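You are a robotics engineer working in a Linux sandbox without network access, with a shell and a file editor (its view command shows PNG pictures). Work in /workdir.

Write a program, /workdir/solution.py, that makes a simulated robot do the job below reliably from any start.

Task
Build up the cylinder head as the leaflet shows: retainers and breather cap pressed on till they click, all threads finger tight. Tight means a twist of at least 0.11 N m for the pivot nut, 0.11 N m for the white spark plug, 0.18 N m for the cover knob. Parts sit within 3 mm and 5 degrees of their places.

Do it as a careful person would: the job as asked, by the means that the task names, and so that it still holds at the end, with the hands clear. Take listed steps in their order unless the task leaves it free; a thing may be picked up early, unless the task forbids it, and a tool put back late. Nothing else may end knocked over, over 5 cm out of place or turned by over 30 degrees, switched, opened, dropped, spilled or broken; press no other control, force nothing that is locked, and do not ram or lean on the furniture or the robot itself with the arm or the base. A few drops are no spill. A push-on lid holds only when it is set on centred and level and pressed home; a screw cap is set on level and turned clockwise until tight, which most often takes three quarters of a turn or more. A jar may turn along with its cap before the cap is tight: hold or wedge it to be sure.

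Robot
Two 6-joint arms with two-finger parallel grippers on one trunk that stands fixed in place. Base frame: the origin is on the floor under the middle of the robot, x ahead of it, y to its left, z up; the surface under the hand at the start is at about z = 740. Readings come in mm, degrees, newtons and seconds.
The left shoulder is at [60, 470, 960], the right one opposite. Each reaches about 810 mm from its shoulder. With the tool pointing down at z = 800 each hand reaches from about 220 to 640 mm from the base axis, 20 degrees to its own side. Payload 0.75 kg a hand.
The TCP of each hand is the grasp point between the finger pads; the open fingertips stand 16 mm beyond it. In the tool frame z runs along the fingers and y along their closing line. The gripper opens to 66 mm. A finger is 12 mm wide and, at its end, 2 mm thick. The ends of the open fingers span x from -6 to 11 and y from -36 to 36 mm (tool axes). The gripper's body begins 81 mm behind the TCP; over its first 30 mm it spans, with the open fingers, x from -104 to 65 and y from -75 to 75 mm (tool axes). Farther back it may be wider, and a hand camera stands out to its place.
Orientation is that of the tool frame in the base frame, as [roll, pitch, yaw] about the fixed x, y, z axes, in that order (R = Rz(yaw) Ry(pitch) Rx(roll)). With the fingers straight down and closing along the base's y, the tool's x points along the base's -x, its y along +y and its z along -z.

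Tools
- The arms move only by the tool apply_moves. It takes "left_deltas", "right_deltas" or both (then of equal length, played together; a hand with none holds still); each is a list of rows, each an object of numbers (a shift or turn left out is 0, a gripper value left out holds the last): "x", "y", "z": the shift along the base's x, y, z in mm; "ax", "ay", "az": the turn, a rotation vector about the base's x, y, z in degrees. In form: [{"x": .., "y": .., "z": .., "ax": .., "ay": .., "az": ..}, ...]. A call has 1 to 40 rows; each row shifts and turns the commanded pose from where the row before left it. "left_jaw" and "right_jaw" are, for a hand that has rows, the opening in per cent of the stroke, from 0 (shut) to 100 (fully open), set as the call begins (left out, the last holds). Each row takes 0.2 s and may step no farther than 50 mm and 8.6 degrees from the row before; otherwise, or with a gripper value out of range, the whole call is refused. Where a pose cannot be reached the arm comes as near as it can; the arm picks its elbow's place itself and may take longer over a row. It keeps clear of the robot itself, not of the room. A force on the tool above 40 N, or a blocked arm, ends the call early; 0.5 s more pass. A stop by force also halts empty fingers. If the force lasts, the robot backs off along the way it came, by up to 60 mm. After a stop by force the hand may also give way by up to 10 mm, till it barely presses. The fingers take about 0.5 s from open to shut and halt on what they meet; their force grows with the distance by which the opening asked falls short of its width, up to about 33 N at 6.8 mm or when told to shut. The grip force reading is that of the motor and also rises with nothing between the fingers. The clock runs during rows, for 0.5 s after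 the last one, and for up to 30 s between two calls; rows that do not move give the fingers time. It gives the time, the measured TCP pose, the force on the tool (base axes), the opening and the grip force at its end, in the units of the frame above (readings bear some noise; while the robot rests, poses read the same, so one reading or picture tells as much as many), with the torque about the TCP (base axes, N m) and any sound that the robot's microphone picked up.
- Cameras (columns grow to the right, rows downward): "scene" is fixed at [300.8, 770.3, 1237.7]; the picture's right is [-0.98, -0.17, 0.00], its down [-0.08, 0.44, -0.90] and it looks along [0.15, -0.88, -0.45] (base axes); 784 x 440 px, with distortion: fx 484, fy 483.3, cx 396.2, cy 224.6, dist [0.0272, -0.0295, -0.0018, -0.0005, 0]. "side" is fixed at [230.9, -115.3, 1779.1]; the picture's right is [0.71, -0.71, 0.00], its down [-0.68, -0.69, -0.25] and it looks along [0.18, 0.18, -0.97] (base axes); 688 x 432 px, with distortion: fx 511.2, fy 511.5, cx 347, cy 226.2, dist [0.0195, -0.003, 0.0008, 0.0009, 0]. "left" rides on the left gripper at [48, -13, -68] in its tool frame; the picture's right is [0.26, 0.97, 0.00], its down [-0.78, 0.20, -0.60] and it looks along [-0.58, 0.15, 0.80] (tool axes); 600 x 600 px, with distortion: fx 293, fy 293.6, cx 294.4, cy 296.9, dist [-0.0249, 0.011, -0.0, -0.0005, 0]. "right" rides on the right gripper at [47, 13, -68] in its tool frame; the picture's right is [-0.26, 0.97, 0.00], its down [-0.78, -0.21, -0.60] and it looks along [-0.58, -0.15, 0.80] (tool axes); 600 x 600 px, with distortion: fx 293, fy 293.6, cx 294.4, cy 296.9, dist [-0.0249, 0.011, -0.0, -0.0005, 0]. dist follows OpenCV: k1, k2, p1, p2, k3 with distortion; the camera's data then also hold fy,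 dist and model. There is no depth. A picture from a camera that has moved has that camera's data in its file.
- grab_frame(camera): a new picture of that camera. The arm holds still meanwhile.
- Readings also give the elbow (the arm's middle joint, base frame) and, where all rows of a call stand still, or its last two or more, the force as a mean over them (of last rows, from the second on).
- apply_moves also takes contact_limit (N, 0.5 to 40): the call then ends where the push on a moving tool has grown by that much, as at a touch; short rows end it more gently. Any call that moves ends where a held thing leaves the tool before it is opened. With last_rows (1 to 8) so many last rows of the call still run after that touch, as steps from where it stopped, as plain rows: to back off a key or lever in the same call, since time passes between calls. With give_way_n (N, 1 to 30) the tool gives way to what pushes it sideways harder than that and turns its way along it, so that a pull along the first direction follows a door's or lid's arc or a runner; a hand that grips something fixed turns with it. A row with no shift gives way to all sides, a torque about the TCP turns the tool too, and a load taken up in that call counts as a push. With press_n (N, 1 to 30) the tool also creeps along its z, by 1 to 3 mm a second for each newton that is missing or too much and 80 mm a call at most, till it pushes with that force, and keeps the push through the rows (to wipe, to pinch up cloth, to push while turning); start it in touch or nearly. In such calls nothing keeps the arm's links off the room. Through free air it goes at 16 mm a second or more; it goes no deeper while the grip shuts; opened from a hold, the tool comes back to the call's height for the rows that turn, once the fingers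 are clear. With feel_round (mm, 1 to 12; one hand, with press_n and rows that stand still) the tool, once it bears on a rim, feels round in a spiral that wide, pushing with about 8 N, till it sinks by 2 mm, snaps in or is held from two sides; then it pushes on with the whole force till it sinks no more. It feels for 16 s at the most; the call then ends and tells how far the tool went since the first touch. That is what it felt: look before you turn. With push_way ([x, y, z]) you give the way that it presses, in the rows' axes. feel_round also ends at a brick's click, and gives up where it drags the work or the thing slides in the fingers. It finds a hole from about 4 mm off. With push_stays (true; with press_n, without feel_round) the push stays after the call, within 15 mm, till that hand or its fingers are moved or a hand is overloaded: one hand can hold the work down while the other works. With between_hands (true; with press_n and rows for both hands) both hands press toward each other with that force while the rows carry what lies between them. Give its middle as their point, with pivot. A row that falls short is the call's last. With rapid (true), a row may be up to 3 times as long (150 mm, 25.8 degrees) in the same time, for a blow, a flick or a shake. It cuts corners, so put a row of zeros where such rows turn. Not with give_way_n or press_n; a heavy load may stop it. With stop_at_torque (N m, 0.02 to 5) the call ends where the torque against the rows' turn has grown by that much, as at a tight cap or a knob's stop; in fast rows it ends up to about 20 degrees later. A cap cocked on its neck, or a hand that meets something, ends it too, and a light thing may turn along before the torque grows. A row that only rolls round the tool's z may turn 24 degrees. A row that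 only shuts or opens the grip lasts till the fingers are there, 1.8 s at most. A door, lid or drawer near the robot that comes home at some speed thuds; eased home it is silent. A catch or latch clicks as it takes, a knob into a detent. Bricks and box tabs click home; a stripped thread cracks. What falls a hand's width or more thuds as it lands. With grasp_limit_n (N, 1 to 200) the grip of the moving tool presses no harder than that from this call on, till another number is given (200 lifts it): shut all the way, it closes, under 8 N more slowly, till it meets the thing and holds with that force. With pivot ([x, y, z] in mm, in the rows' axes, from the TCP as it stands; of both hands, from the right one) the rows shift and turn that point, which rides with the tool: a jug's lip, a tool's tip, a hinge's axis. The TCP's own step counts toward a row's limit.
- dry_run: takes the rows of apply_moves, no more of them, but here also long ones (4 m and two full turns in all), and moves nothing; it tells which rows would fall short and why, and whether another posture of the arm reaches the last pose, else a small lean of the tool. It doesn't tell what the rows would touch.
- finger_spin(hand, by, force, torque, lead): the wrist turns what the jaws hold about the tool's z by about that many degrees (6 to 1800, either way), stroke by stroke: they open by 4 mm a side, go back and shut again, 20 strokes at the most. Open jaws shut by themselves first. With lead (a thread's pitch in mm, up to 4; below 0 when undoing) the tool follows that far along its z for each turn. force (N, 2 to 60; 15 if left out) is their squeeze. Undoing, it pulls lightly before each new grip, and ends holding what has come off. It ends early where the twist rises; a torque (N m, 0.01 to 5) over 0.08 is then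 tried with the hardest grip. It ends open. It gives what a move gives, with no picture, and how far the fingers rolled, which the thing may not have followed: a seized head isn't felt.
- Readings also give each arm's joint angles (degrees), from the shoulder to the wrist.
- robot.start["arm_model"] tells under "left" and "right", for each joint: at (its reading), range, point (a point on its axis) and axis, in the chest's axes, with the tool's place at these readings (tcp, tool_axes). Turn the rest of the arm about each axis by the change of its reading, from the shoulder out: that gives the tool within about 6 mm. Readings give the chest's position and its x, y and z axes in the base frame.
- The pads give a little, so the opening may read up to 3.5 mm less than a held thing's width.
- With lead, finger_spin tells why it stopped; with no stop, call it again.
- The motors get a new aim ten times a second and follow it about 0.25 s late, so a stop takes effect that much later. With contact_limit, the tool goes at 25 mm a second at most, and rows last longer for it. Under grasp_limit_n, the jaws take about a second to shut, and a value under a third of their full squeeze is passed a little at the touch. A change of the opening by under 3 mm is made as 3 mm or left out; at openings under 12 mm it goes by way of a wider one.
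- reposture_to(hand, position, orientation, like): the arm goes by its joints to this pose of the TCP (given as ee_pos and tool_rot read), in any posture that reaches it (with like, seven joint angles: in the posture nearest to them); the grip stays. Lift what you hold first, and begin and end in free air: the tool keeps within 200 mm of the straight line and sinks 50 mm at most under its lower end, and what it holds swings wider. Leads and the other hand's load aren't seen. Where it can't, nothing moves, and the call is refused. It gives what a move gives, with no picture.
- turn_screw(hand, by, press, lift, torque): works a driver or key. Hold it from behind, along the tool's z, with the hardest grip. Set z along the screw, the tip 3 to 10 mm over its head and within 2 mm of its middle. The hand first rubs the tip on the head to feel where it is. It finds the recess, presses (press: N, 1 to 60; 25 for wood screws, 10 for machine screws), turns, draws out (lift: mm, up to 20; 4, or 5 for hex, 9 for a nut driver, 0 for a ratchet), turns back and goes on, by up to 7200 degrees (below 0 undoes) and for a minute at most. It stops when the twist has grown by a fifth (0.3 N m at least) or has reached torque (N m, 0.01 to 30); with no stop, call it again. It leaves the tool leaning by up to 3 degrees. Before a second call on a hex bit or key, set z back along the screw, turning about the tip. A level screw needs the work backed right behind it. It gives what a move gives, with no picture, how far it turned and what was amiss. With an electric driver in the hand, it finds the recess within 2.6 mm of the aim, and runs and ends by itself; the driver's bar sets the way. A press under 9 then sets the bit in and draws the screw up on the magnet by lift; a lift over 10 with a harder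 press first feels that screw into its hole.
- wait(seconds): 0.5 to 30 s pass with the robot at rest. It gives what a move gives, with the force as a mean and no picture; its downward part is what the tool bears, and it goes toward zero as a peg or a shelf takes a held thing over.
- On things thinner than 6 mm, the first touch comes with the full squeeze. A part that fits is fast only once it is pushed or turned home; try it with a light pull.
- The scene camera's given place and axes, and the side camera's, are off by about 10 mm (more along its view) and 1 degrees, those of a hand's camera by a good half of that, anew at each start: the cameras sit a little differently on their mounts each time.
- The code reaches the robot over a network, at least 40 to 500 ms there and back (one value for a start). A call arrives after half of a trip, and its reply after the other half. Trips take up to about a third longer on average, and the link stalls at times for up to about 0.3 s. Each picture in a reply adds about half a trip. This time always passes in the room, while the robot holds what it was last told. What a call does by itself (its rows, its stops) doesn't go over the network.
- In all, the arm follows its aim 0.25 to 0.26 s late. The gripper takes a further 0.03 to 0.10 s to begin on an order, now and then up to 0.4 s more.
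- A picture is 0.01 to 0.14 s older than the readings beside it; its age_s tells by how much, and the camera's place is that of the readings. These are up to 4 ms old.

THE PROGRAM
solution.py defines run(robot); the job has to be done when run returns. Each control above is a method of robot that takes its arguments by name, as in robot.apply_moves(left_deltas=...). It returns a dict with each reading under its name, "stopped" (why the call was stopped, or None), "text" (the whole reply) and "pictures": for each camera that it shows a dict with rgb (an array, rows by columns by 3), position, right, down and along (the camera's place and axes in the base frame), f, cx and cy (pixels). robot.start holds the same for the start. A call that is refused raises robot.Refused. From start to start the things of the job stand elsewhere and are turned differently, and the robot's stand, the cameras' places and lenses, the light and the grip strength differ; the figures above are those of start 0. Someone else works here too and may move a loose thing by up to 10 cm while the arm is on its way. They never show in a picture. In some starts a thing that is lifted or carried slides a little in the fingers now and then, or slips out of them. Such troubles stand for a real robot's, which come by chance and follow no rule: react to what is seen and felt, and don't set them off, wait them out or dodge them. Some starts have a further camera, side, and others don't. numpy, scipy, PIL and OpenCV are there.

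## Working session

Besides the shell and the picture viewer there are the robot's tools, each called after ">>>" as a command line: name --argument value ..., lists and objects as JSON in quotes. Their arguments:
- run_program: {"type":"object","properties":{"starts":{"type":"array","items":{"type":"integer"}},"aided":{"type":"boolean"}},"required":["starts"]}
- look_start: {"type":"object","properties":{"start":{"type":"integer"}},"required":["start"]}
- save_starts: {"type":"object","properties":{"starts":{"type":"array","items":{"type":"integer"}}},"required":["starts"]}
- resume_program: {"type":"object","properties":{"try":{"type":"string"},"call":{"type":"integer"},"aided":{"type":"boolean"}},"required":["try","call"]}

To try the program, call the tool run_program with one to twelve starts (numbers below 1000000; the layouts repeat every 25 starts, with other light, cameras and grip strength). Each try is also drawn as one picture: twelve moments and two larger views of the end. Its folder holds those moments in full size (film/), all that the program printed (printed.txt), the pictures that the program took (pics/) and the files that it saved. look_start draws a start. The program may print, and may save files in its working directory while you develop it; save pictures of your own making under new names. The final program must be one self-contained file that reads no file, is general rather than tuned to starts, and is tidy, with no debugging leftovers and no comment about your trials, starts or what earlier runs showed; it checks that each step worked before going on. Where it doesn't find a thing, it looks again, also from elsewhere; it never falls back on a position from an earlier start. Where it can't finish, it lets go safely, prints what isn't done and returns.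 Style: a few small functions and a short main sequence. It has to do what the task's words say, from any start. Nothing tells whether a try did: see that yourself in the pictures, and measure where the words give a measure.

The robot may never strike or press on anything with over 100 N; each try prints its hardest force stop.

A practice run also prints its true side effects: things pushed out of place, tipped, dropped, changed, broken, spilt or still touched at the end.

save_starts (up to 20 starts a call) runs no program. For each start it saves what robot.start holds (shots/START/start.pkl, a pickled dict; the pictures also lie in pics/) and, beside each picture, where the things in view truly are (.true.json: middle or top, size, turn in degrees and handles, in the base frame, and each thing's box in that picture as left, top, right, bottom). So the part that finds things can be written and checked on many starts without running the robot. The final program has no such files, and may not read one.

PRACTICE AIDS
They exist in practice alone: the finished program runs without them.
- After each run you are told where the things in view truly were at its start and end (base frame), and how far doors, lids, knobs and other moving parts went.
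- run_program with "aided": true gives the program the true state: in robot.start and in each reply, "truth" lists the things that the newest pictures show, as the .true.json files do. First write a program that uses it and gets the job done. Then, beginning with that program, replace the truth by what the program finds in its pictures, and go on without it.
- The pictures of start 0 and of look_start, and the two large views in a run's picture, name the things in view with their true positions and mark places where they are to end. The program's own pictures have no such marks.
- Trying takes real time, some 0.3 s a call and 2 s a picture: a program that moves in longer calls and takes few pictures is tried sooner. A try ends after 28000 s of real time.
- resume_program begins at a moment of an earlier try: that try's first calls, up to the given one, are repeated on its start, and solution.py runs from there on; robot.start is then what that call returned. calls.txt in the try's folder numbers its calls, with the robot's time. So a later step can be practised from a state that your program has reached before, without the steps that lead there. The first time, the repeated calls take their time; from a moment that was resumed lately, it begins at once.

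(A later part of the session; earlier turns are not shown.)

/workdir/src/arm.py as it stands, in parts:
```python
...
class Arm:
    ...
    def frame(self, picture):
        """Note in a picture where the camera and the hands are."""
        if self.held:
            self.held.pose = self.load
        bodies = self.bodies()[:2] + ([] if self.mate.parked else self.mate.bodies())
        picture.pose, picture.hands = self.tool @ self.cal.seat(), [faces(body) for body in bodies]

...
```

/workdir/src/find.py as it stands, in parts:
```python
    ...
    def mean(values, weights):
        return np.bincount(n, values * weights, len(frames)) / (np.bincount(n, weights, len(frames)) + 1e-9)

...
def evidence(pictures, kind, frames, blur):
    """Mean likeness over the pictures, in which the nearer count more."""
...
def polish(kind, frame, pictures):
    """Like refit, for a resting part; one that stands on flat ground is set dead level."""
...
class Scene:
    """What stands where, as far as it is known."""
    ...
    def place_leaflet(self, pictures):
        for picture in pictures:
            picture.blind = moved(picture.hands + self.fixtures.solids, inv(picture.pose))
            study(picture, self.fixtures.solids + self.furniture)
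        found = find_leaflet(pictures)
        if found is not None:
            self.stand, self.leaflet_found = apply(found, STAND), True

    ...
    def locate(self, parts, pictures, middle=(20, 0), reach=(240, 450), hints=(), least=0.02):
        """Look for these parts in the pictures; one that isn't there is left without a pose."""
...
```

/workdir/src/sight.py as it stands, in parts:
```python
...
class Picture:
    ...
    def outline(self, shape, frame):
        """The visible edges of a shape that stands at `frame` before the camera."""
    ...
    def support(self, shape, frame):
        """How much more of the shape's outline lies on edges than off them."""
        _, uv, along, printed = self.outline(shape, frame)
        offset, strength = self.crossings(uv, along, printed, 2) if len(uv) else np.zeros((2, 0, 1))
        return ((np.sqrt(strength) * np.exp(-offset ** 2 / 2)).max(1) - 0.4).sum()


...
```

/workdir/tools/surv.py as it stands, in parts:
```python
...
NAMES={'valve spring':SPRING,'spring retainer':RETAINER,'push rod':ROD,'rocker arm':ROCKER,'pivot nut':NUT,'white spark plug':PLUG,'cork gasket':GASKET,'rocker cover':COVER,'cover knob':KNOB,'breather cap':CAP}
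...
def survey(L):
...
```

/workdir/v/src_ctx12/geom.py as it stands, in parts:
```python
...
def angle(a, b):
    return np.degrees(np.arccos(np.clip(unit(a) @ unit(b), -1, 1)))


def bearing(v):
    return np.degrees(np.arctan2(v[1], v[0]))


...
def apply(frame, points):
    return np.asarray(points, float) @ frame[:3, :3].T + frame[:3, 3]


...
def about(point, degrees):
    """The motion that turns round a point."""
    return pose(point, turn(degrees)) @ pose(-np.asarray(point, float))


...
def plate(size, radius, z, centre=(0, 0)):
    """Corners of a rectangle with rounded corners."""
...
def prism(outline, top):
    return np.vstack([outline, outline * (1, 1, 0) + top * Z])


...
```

```bash
cd /workdir; cat tools/f2.py tools/fall.sh tools/twin.py; cat tools/stub.py; cat tools/p1.py; ls runs | tail -60
```

```text
import sys; sys.path[:0]=['/workdir/tools']
from surv import *
INV={v:k for k,v in NAMES.items()}
out={};LEADS=[]
def hk(tag,*a):
    if tag=='lead':
        k,f,sc,sh=a;c=apply(f,k.middle);LEADS.append((L,k.name,sc,sh,any(t['name']==INV[k] and norm(t['c']-c)<12 for t in T)))
HOOK[0]=hk
for L in map(int,sys.argv[2:]):
    t0=time.time();P,T=survey(L);S=Scene(prism(plate((500,1300),0,-50,(-520,0)),90));S.place_leaflet(P);S.locate([p for p in S.parts if not p.perched],P);o=[];F=[]
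    for part in S.parts:
        kind,f=part.kind,part.pose
        if kind is ROD: continue
        w=INV[kind].split()[-1][:4]
        if f is None: o.append(w+' NONE');continue
        c=apply(f,kind.middle);t=min((t for t in T if t['name'] in NAMES),key=lambda t:norm(t['c']-c));ok=t['name']==INV[kind] and norm(t['c']-c)<25
        a=angle(f[:3,2],Z);da=min(abs(a-t['tilt']),abs(180-a-t['tilt']) if kind.reversible else 999)
        bad=norm(t['c']-c)>3 or da>10
        if kind.turns==1 and t['tilt']<30: dy=(bearing(f[:,0])-t['yaw']-90+180)%360-180;bad|=abs(dy)>8
        if bad or not ok or part.score<.15: o.append(f"{w} {part.score:.2f}"+((f"?{norm(t['c']-c):.1f}/{a:.0f}:{t['tilt']}"+(f"/y{dy:.0f}" if kind.turns==1 and t['tilt']<30 else '') if bad else '') if ok else f"XX({t['name'].split()[-1][:4]})" if norm(t['c']-c)<40 else f"XX({c[0]:.0f},{c[1]:.0f})"))
        F.append((kind.name,f,part.score,ok and not bad,t))
    out[L]=F,S.leaflet;print(L,' | '.join(o),f'{time.time()-t0:.0f}s',flush=True)
pickle.dump(out,open(f'/workdir/v/found{sys.argv[1]}.pkl','wb'))
pickle.dump(LEADS,open(f'/workdir/v/leads{sys.argv[1]}.pkl','wb'))
export OMP_NUM_THREADS=1 OPENBLAS_NUM_THREADS=1; cd /workdir; (python3 tools/f2.py A 0 1 2 3 4 5 6 7 8 9 10 11 > v/fa.txt 2>&1 &  python3 tools/f2.py B 13 15 16 17 18 19 20 21 22 23 24 > v/fb.txt 2>&1; wait); cat v/fa.txt v/fb.txt | sed 's/leaf \[[^]]*\]//'
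import sys; sys.path[:0]=['/workdir/tools']
from ld import *
k=globals()[sys.argv[1]];c={ROCKER:(0,0,5),NUT:(0,0,6.3)}.get(k,k.middle);EE={}
for a in sys.argv[2:]:
    if ':' in a: run,a=a.split(':')
    E=EE[run]=EE.get(run) or entries(run);calls=sorted(E);n=int(a);e=E[n];p=picture(e)
    nx=E[calls[calls.index(n)+1]]
    F=e['tool']@e['hold'] if e['held']==k.name else min((f for m,f in (e if nx['held'] else nx)['parts'] if m==k.name),key=lambda f:norm(f[:3,3]-p.pose[:3,3]))
    out=[]
    for t in (0*X,180*X,180*Y,180*Z):
        f,sh=refit(k,F@about(c,t),[p],(1.5,1.5,.5,3,3,3));out.append(f"{p.support(k.shape,inv(p.pose)@f):6.1f}/{p.support(k.shape,inv(p.pose)@f@about(c,180*X)):6.1f} {sh:.2f}")
    print(a,show(F),'up',F[:3,2].round(1),' | '.join(out))
"""stub.py S [fail rate]: run the dev harness on a kinematic stand-in with faked sight, to catch slips in the code"""
import sys,os; sys.path[:0]=['/workdir/tools','/workdir/dev']
import p1,harness,job,find,arm as armmod,kin,plan
from harness import *
S=int(sys.argv[1]);RATE=float(sys.argv[2]) if len(sys.argv)>2 else 0;L=S%25;rng=np.random.default_rng(S)
os.makedirs(f'/tmp/stub/x_start{S}',exist_ok=True);os.chdir(f'/tmp/stub/x_start{S}')
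ARMS,SCENE,H=p1.team_for(L);START=pickle.load(open(f'/workdir/shots/{L}/start.pkl','rb'))
bad=lambda k=1: rng.random()<RATE*k
class Fake:
    class Refused(Exception): pass
    def __init__(s):
        s.start=START;s.t=0;s.sh={a.side:a.shoulder for a in ARMS};s.gap={a.side:66. for a in ARMS};s.cmd={};s.q={};s.width=0
        for h in s.sh:
            r,p,y=START[h+'_tool_rot'];s.cmd[h]=pose(START[h+'_ee_pos']-s.sh[h],turn(y*Z)@turn(p*Y)@turn(r*X));s.q[h]=inverse(s.cmd[h])
    def reply(s,stop=None,heard=None):
        r=dict(stopped=stop,heard=heard,time_s=s.t,text='')
        for h,q in s.q.items():
            T=forward(q);r[h+'_ee_pos']=T[:3,3]+s.sh[h];r[h+'_tool_rot']=Rotation.from_matrix(T[:3,:3]).as_euler('xyz',degrees=True)
            r[h+'_joint angles']=list(np.insert(q*((-1,1,1,-1,1,-1) if h=='left' else 1),2,0));r[h+'_finger_gap']=s.gap[h];r[h+'_gripper_force']=0;r[h+'_force']=r[h+'_wrist_torque']=[0,0,0]
        return r
    def settle(s,h):
        q=inverse(s.cmd[h]);q=q-sag(q);d=q-s.q[h];s.q[h]=np.clip(s.q[h]+np.sign(d)*np.maximum(np.abs(d)-SLACK,0),*LIMITS.T)
    def reposture_to(s,hand,position,orientation,like):
        s.cmd[hand]=pose(position-s.sh[hand],Rotation.from_euler('xyz',orientation,degrees=True).as_matrix());s.settle(hand);s.t+=1.5;return s.reply()
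    def wait(s,seconds): return s.reply()
    def apply_moves(s,**k):
        h='left' if 'left_deltas' in k else 'right';rows=k[h+'_deltas'];assert 1<=len(rows)<=40;m=3 if k.get('rapid') else 1;stop=heard=None
        for r in rows:
            v=np.array([r.get(c,0) for c in('x','y','z','ax','ay','az')])
            if norm(v[:3])>50*m or norm(v[3:])>8.6*m: print('REFUSED',v);raise s.Refused('row too long')
        fr=sys._getframe();names=[]
        while fr: names.append(fr.f_code.co_name);loc=fr;s.__dict__.setdefault('F',{})[fr.f_code.co_name]=fr.f_locals;fr=fr.f_back
        if h+'_jaw' in k:
            g=k[h+'_jaw']*.66;a=next(a for a in W.team.arms if a.side==h) if W.team else None
            s.gap[h]=g if g>0 else (0 if bad() else s.F['take']['grasp'].width-1) if 'take' in names else s.gap[h] if a and a.held else 8 if 'draw_board' in names else 0
        if 'stop_at_torque' in k and 'tighten' in names and (s.F['tighten']['part'].pose-s.F['tighten']['part'].goal)[2,3]<.1: rows=rows[:5];stop='the torque grew by the amount asked'
        if 'press' in names and s.F['press'].get('force',0)>=17 and 'rise' not in names and 'relax' not in names and not bad(3): heard='snap'
        if 'bites' in names and 'before' in s.F['bites'] and not bad(4): rows=[]
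        if bad(.1): rows=rows[:len(rows)//2];stop='the force on the tool passed its limit'
        for r in rows:
            v=np.array([r.get(c,0) for c in('x','y','z','ax','ay','az')]);s.cmd[h]=pose(s.cmd[h][:3,3]+v[:3],turn(v[3:])@s.cmd[h][:3,:3]);s.settle(h)
        s.t+=.2*len(rows)+.7;return s.reply(stop,heard)
    def grab_frame(s,camera):
        d=dict(START['pictures'][camera])
        if camera in s.q:
            T=pose(s.sh[camera])@forward(s.q[camera])@next(a.mount for a in ARMS if a.side==camera);d.update(position=T[:3,3],right=T[:3,0],down=T[:3,1],along=T[:3,2])
        s.t+=.5;return dict(pictures={camera:d},stopped=None)
def patch(name,f):
    for m in(job,find,armmod,plan,harness):
        if hasattr(m,name): setattr(m,name,f)
patch('find_board',lambda p:pose(H))
patch('refit',lambda kind,frame,*a,**k:(frame,.2 if bad(.3) else .85))
patch('track',lambda kind,frame,*a,**k:(lifted(frame,6),.6,True) if bad(.4) else (frame,.85,False))
Calibration.learn=lambda *a,**k:.9
def place_leaflet(s,p):
    if not s.leaflet_found: s.stand,s.leaflet_found=SCENE.stand,True
def locate(s,parts,*a,**k):
    for p in parts:
        n=s.parts.index(p);f=SCENE.parts[n].pose if p.pose is None else p.pose
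        if p.pose is None and p.last_seen is not None and p.kind is ROD: f=resting(ROD,np.array([[-130.,100]]),LYING[None])[0][0]
        p.lose()
        if not bad() and f is not None: p.pose=settled(p.kind,f) if f is not SCENE.parts[n].pose else f
Scene.place_leaflet,Scene.locate,Scene.shows=place_leaflet,locate,lambda *a:not bad()
W.H=H;harness.run(Fake());print(open('log.txt').read().splitlines()[-1])
"""offline planning over layouts with found poses"""
import sys; sys.path[:0]=['/workdir/tools']
from surv import *
from job import *
KINDS={k.name:k for k in NAMES.values()}
FOUND={**pickle.load(open('/workdir/v/foundA.pkl','rb')),**pickle.load(open('/workdir/v/foundB.pkl','rb'))}
def team_for(L):
    T,H=start_truth(L);work=pose(H);S=Scene(apply(inv(work),prism(plate((500,1500),0,-250,(-110,0)),-120)+(60,0,960)));S.stand=FOUND[L][1]
    for name,f,sc,ok,t in FOUND[L][0]:
        p=next(p for p in S.parts if p.kind.name==name and p.pose is None);p.pose=f
    arms=[]
    for s in('left','right'):
        a=Arm.__new__(Arm);a.side=s;a.shoulder=shoulder(s);a.mount=MOUNT[s];a.scene=S;a.cal=Calibration(pose(-a.shoulder)@work,a.mount);a.q=np.array([-10*np.sign(a.shoulder[1]),-25,125,0,70,0]);a.whim=np.zeros(6);a.held=None;arms.append(a)
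    return arms,S,H
def lean_of(g): return round(np.degrees(np.arctan2(-g.tool[2,0],-g.tool[2,2])))
if __name__=='__main__':
  for L in map(int,sys.argv[1:]):
    arms,S,H=team_for(L);o=[];t0=time.time()
    for part in S.parts:
        k=part.kind;w=k.name.split()[-1][:3]+':'
        try:
            for n in range(4):
                plan=choose(arms,S,part);c,j=giving(plan.arm,S.relief(part),plan.ends,plan.grasp.hold,plan.grasp.width);end=plan.ends.poses[j]
                w+=f"{plan.arm.side[0]}{plan.cost:.0f}/{lean_of(plan.grasp)}"+(f"~{norm(turn_vector(inv(plan.grasp.tool)@plan.grasp.hold)):.0f}" if np.abs(plan.grasp.tool-plan.grasp.hold).max()>.01 else '')+('' if plan.ends.final else f"({end[0,3]:.0f},{end[1,3]:.0f},{angle(end[:3,2],Z):.0f})>")
                if plan.ends.final:
                    if k is GASKET: w+=f"d{end[2,3]-98:.0f}"
                    break
                rest=min(k.rests,key=lambda r:norm(r[2]-end[2,:3]) if k.turns<3 else min(abs(r[2,2]-e[2,2]) for e in k.alike(end)));best=None
                up=end[2,:3];want=rest[2] if k.turns<3 else (np.sign(up[2])*Z if abs(rest[2,2])>.9 else unit(up*(1,1,0)))
                fix=turn(unit(np.cross(want,up))*angle(want,up));part.pose=resting(k,apply(end,k.middle)[None,:2],(end[:3,:3]@fix)[None])[0][0];part.perched=False
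            part.pose=lifted(part.goal,k.loose);part.perched=True
            if k.thread: a,T=stroke(arms,S,part);w+=f" s{a.side[0]}{15*(len(T)-1)}/{angle(T[0][:3,2],-Z):.0f}"
            if k.click:
                tools=np.vstack([leaning(spun(lifted(part.pose,k.click[0])),lean,FINGER_EDGE) for lean in range(9,50,8)]);a,t=approach(arms,S.relief(part),tools,k.click[1]);w+=f" p{angle(t[:3,2],-Z):.0f}" if a else ' NOPRESS'
        except Setback as e: w+=' !!'+str(e)
        part.pose=part.goal;part.perched=True;o.append(w)
    print(L,H[:2],' '.join(o),f'{time.time()-t0:.0f}s',flush=True)
016_start11
016_start3
016_start30
016_start7
017_start3
018_start3
019_start3
020_start25
020_start26
020_start27
020_start28
020_start29
020_start30
020_start31
020_start32
020_start33
020_start34
020_start35
020_start36
021_start38
021_start40
021_start41
021_start42
021_start43
021_start44
021_start45
021_start46
021_start47
021_start48
021_start49
022_start26
022_start34
022_start36
022_start46
023_start26
023_start30
023_start34
023_start36
023_start38
023_start42
024_start50
024_start51
024_start52
024_start53
024_start54
024_start61
025_start50
025_start51
025_start52
025_start53
025_start54
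025_start61
026_start75
026_start76
026_start77
026_start80
026_start84
026_start86
026_start88
026_start98
```

```bash
cd /workdir; cat tools/ld.py tools/st.py tools/lv.py tools/ed.py dev/rec.py
```

```text
"""load(run,call) -> team, offline"""
import sys; sys.path[:0]=['/workdir/tools','/workdir/dev']
from over import *
def state_at(run,call):
    first,H,team=U(open(f'/workdir/runs/{run}/state_{call}.pkl','rb')).load();W.H=H
    if team.scene.parts[12].fixture: team.scene.take_in(team.scene.parts[12])
    return team
"""st.py prefix: per start and part: sim seconds / steps / catches / setbacks"""
import sys,re,glob
for d in sorted(glob.glob(f'/workdir/runs/{sys.argv[1]}*'),key=lambda d:int(d.split('start')[-1])):
    R={};cur=None;t0=0;end=''
    for l in open(d+'/log.txt'):
        m=re.match(r'(\d+) (== (\w+)#(\d+).*|END) t=(\d+)',l)
        if m:
            if cur: cur[0]+=int(m[5])-t0
            t0=int(m[5])
            if m[3]: cur=R.setdefault(m[3][:3]+m[4],[0,0,0,0,m[1]]);cur[1]+=1
            else: end=l.strip()[:60]
        elif cur: cur[2]+=' caught ' in l;cur[3]+='SETBACK' in l
    print(d.split('start')[-1],' '.join(f"{k}@{v[4]}:{v[0]}"+(f"c{v[2]}" if v[2] else '')+(f"!{v[3]}" if v[3] else '') for k,v in R.items()),end)
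"""lv.py run [from to]: compact log; runs of gauge/near lines are folded"""
import sys,re
a,b=(int(sys.argv[2]),int(sys.argv[3])) if len(sys.argv)>3 else (25,10**9)
buf=[]
def flush():
    if buf:
        l=buf[-1];e=re.search(r'err (\[.*?\])',l);t=re.search(r'tilt (\d+)$',l);p=re.search(r'(miss )?\[.*?\]',l)
        print(f"{buf[0].split()[0]}-{l.split()[0]} {l.split()[1]} x{len(buf)}{' SLID'*sum('SLID' in x for x in buf)} {l.split()[2]} {p.group(0)} err {e.group(1) if e else ''} tt {t.group(1) if t else ''}");buf.clear()
for l in open(f'/workdir/runs/{sys.argv[1]}/log.txt'):
    l=l.rstrip();w=l.split()
    if not w or not w[0].isdigit(): print(l[:200]);continue
    if not a<=int(w[0])<=b: continue
    if w[1] in('gauge','near'):
        if buf and buf[-1].split()[1]!=w[1]: flush()
        buf.append(l)
    else: flush();print(re.sub(r'\s+',' ',l)[:170])
flush()
def sub(f,a,b,n=1):
    f=f if '/' in f else f'/workdir/src/{f}.py'
    s=open(f).read();assert s.count(a)>=1,(f,a);open(f,'w').write(s.replace(a,b) if n==0 else s.replace(a,b,n))
def redef(f,name,text):
    """replace a top-level def or a method by name"""
    import re
    f=f if '/' in f else f'/workdir/src/{f}.py'
    L=open(f).read().split('\n');i=next(k for k,l in enumerate(L) if re.match(rf'\s*(def|class) {name}\b',l));ind=len(L[i])-len(L[i].lstrip())
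    j=next((k for k in range(i+1,len(L)) if L[k].strip() and len(L[k])-len(L[k].lstrip())<=ind),len(L))
    while not L[j-1].strip(): j-=1
    if not text:
        while j<len(L) and not L[j].strip(): j+=1
    open(f,'w').write('\n'.join(L[:i]+(text.strip('\n').split('\n') if text else [])+L[j:]))
import pickle,time
class Rec:
    """Wraps the robot and logs every call."""
    def __init__(s,robot): s._r=robot;s.start=robot.start;s.Refused=robot.Refused;s.log=[];s.truth=robot.start.get('truth')
    def __getattr__(s,name):
        f=getattr(s._r,name)
        def call(**k):
            t=time.time();r=f(**k)
            s.log.append(dict(name=name,args=k,real=time.time()-t,reply={a:b for a,b in r.items() if a!='pictures'}));return r
        return call
    def note(s,**k): s.log.append(dict(name='note',**k))
    def save(s): pickle.dump(s.log,open('log.pkl','wb'))
```

```bash
cd /workdir
cat tools/surv.py; cat tools/over.py | head -40
cat > tools/tw2.py <<'E'
"""support of rocker twins in the survey pictures"""
import sys; sys.path[:0]=['/workdir/tools']
from surv import *
import find
KK=globals()[sys.argv[1]]
def dec(kind,frame,pictures):
    centre=kind.shape.skin[:,:3].mean(0)
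    fits=[polish(kind,frame@about(centre,180*axis),pictures) for axis in (0*X,*kind.twins)]
    c=apply(frame,kind.middle);t=min((t for t in T if t['name'] in NAMES),key=lambda t:norm(t['c']-c))
    if kind is KK and NAMES[t['name']] is kind and norm(t['c']-c)<10:
        sup=[sum(p.support(kind.shape,inv(p.pose)@f) for p in pictures) for f,_ in fits]
        n=[sum(len(p.outline(kind.shape,inv(p.pose)@f)[0]) for p in pictures) for f,_ in fits]
        ev=[evidence(pictures,kind,f[None],.6)[0] for f,_ in fits]
        print(L,'true',t['tilt'],' | '.join(f"t{angle(f[:3,2],Z):3.0f} y{(bearing(f[:,0])-t['yaw']-90+180)%360-180:4.0f} {s:4.0f}/{m} e{e:.2f}" for (f,_),s,m,e in zip(fits,sup,n,ev)),flush=True)
    return fits[0]
find.decide=dec
Scene.GROUPS=[[KK]]
for L in map(int,sys.argv[2:]):
    P,T=survey(L);S=Scene(prism(plate((500,1300),0,-50,(-520,0)),90));S.place_leaflet(P);S.locate([p for p in S.parts if p.kind is KK],P)
E
export OMP_NUM_THREADS=1 OPENBLAS_NUM_THREADS=1; (python3 tools/tw2.py ROCKER 0 1 2 3 4 5 6 7 8 9 10 11 > v/a.txt 2>&1 & python3 tools/tw2.py ROCKER 13 15 16 17 18 19 20 21 22 23 24 > v/b.txt 2>&1; wait); cat v/a.txt v/b.txt
```

```text
import sys; sys.path[:0]=['/workdir/tools','/workdir/dev']
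from replay import *
from find import *
NAMES={'valve spring':SPRING,'spring retainer':RETAINER,'push rod':ROD,'rocker arm':ROCKER,'pivot nut':NUT,'white spark plug':PLUG,'cork gasket':GASKET,'rocker cover':COVER,'cover knob':KNOB,'breather cap':CAP}
RUNS={int(d.split('start')[1])%25:d for d in sorted(glob.glob('/workdir/runs/02[01]_*'))}
def things(t): return t['things'] if isinstance(t,dict) else t
def survey(L):
    d=RUNS[L];S=pickle.load(open(d+'/survey.pkl','rb'))
    fs=[f for f in sorted(glob.glob(d+'/pics/*.png'),key=lambda f:int(f.split('/')[-1].split('_')[0])) if '/000_' not in f][-len(S):]
    P=[];T={}
    for f,e in zip(fs,S):
        p=load(f);p.pose=e['pose'];p.blind=e['blind'];p.hands=moved(p.blind,p.pose);p.share=e['share'];p.f=f;p.side=e['side'];P.append(p)
        for t in things(e['truth']):
            c=np.array(t['centre'])-e['H']
            T[t['name'],tuple(np.round(c/3))]=dict(t,c=c)
    out=[]
    for t in T.values():
        if not any(o['name']==t['name'] and norm(o['c']-t['c'])<6 for o in out): out.append(t)
    return P,out
if __name__=='__main__':
    for L in sorted(RUNS):
        P,T=survey(L);print(L,len(P),[round(p.share,2) for p in P],len([t for t in T if t['name'] in NAMES]))
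def start_truth(L):
    out={}
    for f in glob.glob(f'/workdir/shots/{L}/pics/*.true.json'):
        for t in things(json.load(open(f))): out[t['name'],tuple(np.round(t['centre']))]=t
    H=np.r_[[t for t in out.values() if 'head' in t['name']][0]['centre'][:2],750]
    return [dict(t,c=np.array(t['centre'])-H) for t in out.values()],H
"""over.py run crop scale cols calls...: pictures with the model drawn (crop round the pads; suffix n = no overlay) -> v/a.png"""
import sys; sys.path[:0]=['/workdir/tools','/workdir/dev']
from replay import load,glob,json,pickle
from harness import *
FIX=fixtures()
def draw(p,shape,frame,im,sc,col=(0,0,255)):
    _,uv,_,_=p.outline(shape,frame)
    for u,v in uv: cv2.circle(im,(int((u+.5)*sc),int((v+.5)*sc)),0,col,-1)
def entries(run):
    run=run if '/' in run else '/workdir/runs/'+run
    L=pickle.load(open(f'{run}/log.pkl','rb'));fs=[f for f in sorted(glob.glob(run+'/pics/*.png'),key=lambda f:int(f.split('/')[-1].split('_')[0])) if '/000_' not in f]
    first=L[0].get('first',0) if L[0]['name']=='note' else 0
    out={};n=first;k=0;G=sum(e['name']=='grab_frame' for e in L);fs=fs[len(fs)-G:]
    for e in L:
        if e['name']!='note': n+=1
        if e['name']=='grab_frame': cur=out[n]=dict(f=fs[k],truth=e['reply'].get('truth'));k+=1
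        elif e['name']=='note' and e.get('call') in out: out[e['call']].update(e)
    return out
def picture(e):
    p=load(e['f']);p.pose=e['pose'];hand=[faces(f) for f in fingers(e['gap'],2.2,.5)];p.blind=moved(hand,inv(e['seat']));p.hands=moved(hand,e['tool']);return p
if __name__=='__main__':
    run,crop,sc,cols=sys.argv[1:5];crop,sc,cols=int(crop),float(sc),int(cols);EE={};ims=[]
    for a in sys.argv[5:]:
        if ':' in a: run,a=a.split(':')
        E=EE[run]=EE.get(run) or entries(run);e=E[int(a.rstrip('n'))];p=picture(e)
        im=cv2.resize((255*(p.rgb[:,:,::-1]/255.)**.65).astype(np.uint8),None,fx=sc,fy=sc,interpolation=cv2.INTER_CUBIC)
        if a[-1]!='n':
            draw(p,FIX,inv(e['pose']),im,sc,(0,255,0))
            for name,f in e['parts']: draw(p,KINDS[name].shape,inv(e['pose'])@f,im,sc,(255,255,0))
            if e['held']: draw(p,KINDS[e['held']].shape,inv(e['seat'])@e['hold'],im,sc)
        c=p.pixels(apply(inv(e['seat']),(apply(e['hold'],KINDS[e['held']].middle)+PAD)/2 if e['held'] else PAD+20*Z));u,v=np.clip(c-crop/2,0,600-crop)
        im=im[int(v*sc):int(v*sc)+int(crop*sc),int(u*sc):int(u*sc)+int(crop*sc)][::-1,::-1].copy();cv2.putText(im,a,(4,14),0,.5,(0,255,255));ims.append(im)
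    ims+=[ims[0]*0]*(-len(ims)%cols);cv2.imwrite('/workdir/v/a.png',np.vstack([np.hstack(ims[k:k+cols]) for k in range(0,len(ims),cols)]))
0 true 0 t  0 y   1  191/565 e0.52 | t177 y   1  174/733 e0.43 | t172 y 180   38/730 e0.24 | t  0 y 177   28/588 e0.24
0 true 0 t  0 y  -0  125/253 e0.49 | t178 y  -0  112/281 e0.44 | t176 y-177   15/354 e0.12 | t  0 y-178    7/295 e0.11
1 true 0 t 17 y  -1  113/332 e0.54 | t161 y  -2   99/341 e0.52 | t164 y 175  -25/310 e0.14 | t 17 y 179  -36/318 e0.09
1 true 0 t  5 y   1  150/523 e0.35 | t168 y   6  111/576 e0.24 | t165 y-176   45/498 e0.19 | t 10 y-180   51/412 e0.16
2 true 0 t  0 y   0  203/558 e0.62 | t177 y  -1  191/698 e0.57 | t166 y 173  -64/653 e0.12 | t  0 y-175   36/583 e0.24
2 true 0 t  0 y   0  102/204 e0.47 | t176 y   0   78/238 e0.44 | t176 y-180   13/239 e0.22 | t  0 y-177   17/204 e0.17
3 true 0 t  0 y   0  124/446 e0.49 | t175 y   2  112/573 e0.37 | t179 y 175   87/592 e0.32 | t  0 y 175   25/454 e0.30
3 true 23 t 20 y  -4  150/684 e0.37 | t160 y  -4  125/670 e0.33 | t164 y 172   92/624 e0.26 | t 15 y 173   93/623 e0.27
4 true 0 t  0 y  -0  220/626 e0.55 | t178 y  -0  208/677 e0.48 | t178 y 179   56/794 e0.22 | t  0 y 179   41/625 e0.28
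4 true 0 t  0 y   0  208/513 e0.61 | t178 y   0  205/664 e0.55 | t177 y 178   -3/698 e0.29 | t  0 y-177   25/551 e0.28
5 true 0 t  0 y  -0  173/604 e0.56 | t179 y  -0  148/635 e0.51 | t172 y-180  -22/777 e0.19 | t  0 y-178  -18/606 e0.20
5 true 0 t  0 y   0  173/388 e0.56 | t178 y   0  132/504 e0.49 | t174 y-180    9/514 e0.18 | t  0 y 180  -16/398 e0.24
6 true 0 t  0 y   0  193/506 e0.59 | t176 y  -0  183/628 e0.50 | t170 y-178   35/656 e0.26 | t  0 y-174   57/495 e0.27
6 true 0 t  0 y   0  199/439 e0.60 | t177 y   0  138/495 e0.45 | t172 y-178   28/503 e0.23 | t  0 y 180   33/408 e0.27
7 true 0 t  0 y   0  209/533 e0.58 | t179 y  -1  164/681 e0.48 | t175 y 175   12/702 e0.25 | t  0 y-178   58/563 e0.28
7 true 0 t  0 y  -0  165/408 e0.51 | t177 y   0  100/516 e0.41 | t174 y-177  -14/525 e0.16 | t  0 y-178  -21/408 e0.09
8 true 0 t  0 y  -1   57/388 e0.36 | t166 y  -1  125/520 e0.36 | t175 y-180   34/504 e0.24 | t  0 y 177   31/405 e0.27
8 true 21 t 19 y  -4  172/780 e0.36 | t161 y  -4  157/764 e0.34 | t156 y 177   31/787 e0.17 | t 22 y 175   45/787 e0.19
9 true 0 t  0 y   0  176/495 e0.52 | t177 y   2  163/628 e0.43 | t169 y-180   54/605 e0.25 | t  0 y 180   49/467 e0.32
9 true 0 t  0 y   0  105/386 e0.46 | t167 y  10  115/473 e0.40 | t175 y-178   90/536 e0.25 | t  0 y-176   34/395 e0.28
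10 true 0 t  0 y   0  196/398 e0.60 | t174 y   1  114/487 e0.48 | t166 y-180   15/509 e0.23 | t  0 y-180   34/408 e0.27
10 true 0 t  0 y  -0   88/234 e0.38 | t177 y  -2   93/286 e0.35 | t174 y 177   33/288 e0.18 | t  0 y 174   21/238 e0.20
11 true 0 t  0 y  -0  110/330 e0.41 | t171 y  -6   79/432 e0.29 | t175 y 178   16/392 e0.16 | t  0 y-180   11/325 e0.14
11 true 0 t  0 y  -0  163/425 e0.58 | t177 y  -0  135/516 e0.50 | t165 y 180  -38/585 e0.17 | t  0 y 178   -2/483 e0.23
13 true 0 t  0 y   0  151/401 e0.51 | t178 y  -0  155/500 e0.46 | t173 y-178    8/468 e0.20 | t  0 y-179   15/356 e0.20
13 true 0 t  0 y  -0  207/398 e0.66 | t178 y  -0  206/522 e0.60 | t169 y 180    8/501 e0.24 | t  0 y-178   31/398 e0.29
15 true 19 t 20 y   2  158/644 e0.30 | t160 y   2  145/618 e0.33 | t158 y 178   34/663 e0.16 | t 26 y 179   80/697 e0.23
15 true 0 t  0 y   0   94/269 e0.40 | t178 y  -0  137/384 e0.33 | t178 y-174   95/424 e0.23 | t  0 y-174   53/325 e0.21
16 true 0 t  0 y   1  111/396 e0.45 | t173 y  -2  112/506 e0.36 | t166 y-178   34/491 e0.22 | t  0 y-175   40/388 e0.27
16 true 20 t 22 y   2  169/680 e0.35 | t159 y   3  148/663 e0.31 | t160 y-178   59/644 e0.20 | t 22 y-178   68/677 e0.15
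17 true 0 t  0 y  -1  133/350 e0.48 | t172 y  -1  130/443 e0.44 | t175 y 176   66/457 e0.21 | t  0 y 176   37/356 e0.29
17 true 21 t 20 y  -4  172/707 e0.28 | t162 y  -4  149/680 e0.28 | t159 y 178  106/625 e0.21 | t 22 y 177  102/620 e0.21
18 true 0 t  0 y  -1  135/402 e0.45 | t176 y  -0  171/519 e0.43 | t177 y-179   54/499 e0.24 | t  0 y-177   62/513 e0.24
18 true 90 t 92 y -89  231/632 e0.39 | t 87 y -89  221/637 e0.36 | t 89 y  90  181/687 e0.32 | t 92 y  90  184/681 e0.29
19 true 0 t  0 y   1  159/622 e0.55 | t178 y   1  161/763 e0.44 | t178 y 175   41/772 e0.28 | t  0 y 175   20/606 e0.27
19 true 43 t141 y   5  149/367 e0.32 | t 39 y   4  158/393 e0.28 | t 41 y-174  103/408 e0.17 | t141 y 177  106/414 e0.14
20 true 0 t  0 y  -0  149/414 e0.56 | t176 y  -0  138/518 e0.45 | t170 y-179   44/517 e0.26 | t  0 y 178   32/416 e0.28
20 true 0 t  0 y  -1  161/432 e0.55 | t177 y  -0  140/532 e0.46 | t173 y-179   19/520 e0.21 | t  0 y-174   62/436 e0.26
21 true 0 t  0 y  -1   64/284 e0.37 | t171 y   5   85/364 e0.34 | t174 y 178   50/357 e0.27 | t  0 y 175    8/283 e0.27
21 true 0 t  0 y  -0  179/408 e0.57 | t176 y   0  108/523 e0.45 | t173 y-179   35/511 e0.26 | t  0 y 180   19/408 e0.28
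22 true 0 t  0 y   1   89/347 e0.44 | t172 y   2   82/369 e0.38 | t165 y-179   38/376 e0.27 | t  0 y 176   41/339 e0.29
22 true 0 t  3 y   0  170/631 e0.45 | t177 y   0  131/626 e0.35 | t173 y-174    6/686 e0.18 | t  5 y 179   -2/570 e0.19
23 true 0 t  0 y   1  177/500 e0.54 | t174 y   1  180/636 e0.47 | t173 y 179   73/633 e0.31 | t  0 y-177   51/497 e0.25
23 true 90 t 92 y  90  251/692 e0.39 | t 88 y  89  240/692 e0.36 | t 87 y -89  202/713 e0.25 | t 92 y -89  207/701 e0.29
24 true 0 t  0 y   0  176/494 e0.56 | t178 y  -0  180/630 e0.48 | t178 y-178   46/628 e0.22 | t  0 y-180   32/509 e0.28
24 true 0 t  0 y   0   67/178 e0.35 | t167 y   0   85/202 e0.40 | t175 y-176    9/270 e0.14 | t  0 y-178   10/225 e0.26
```

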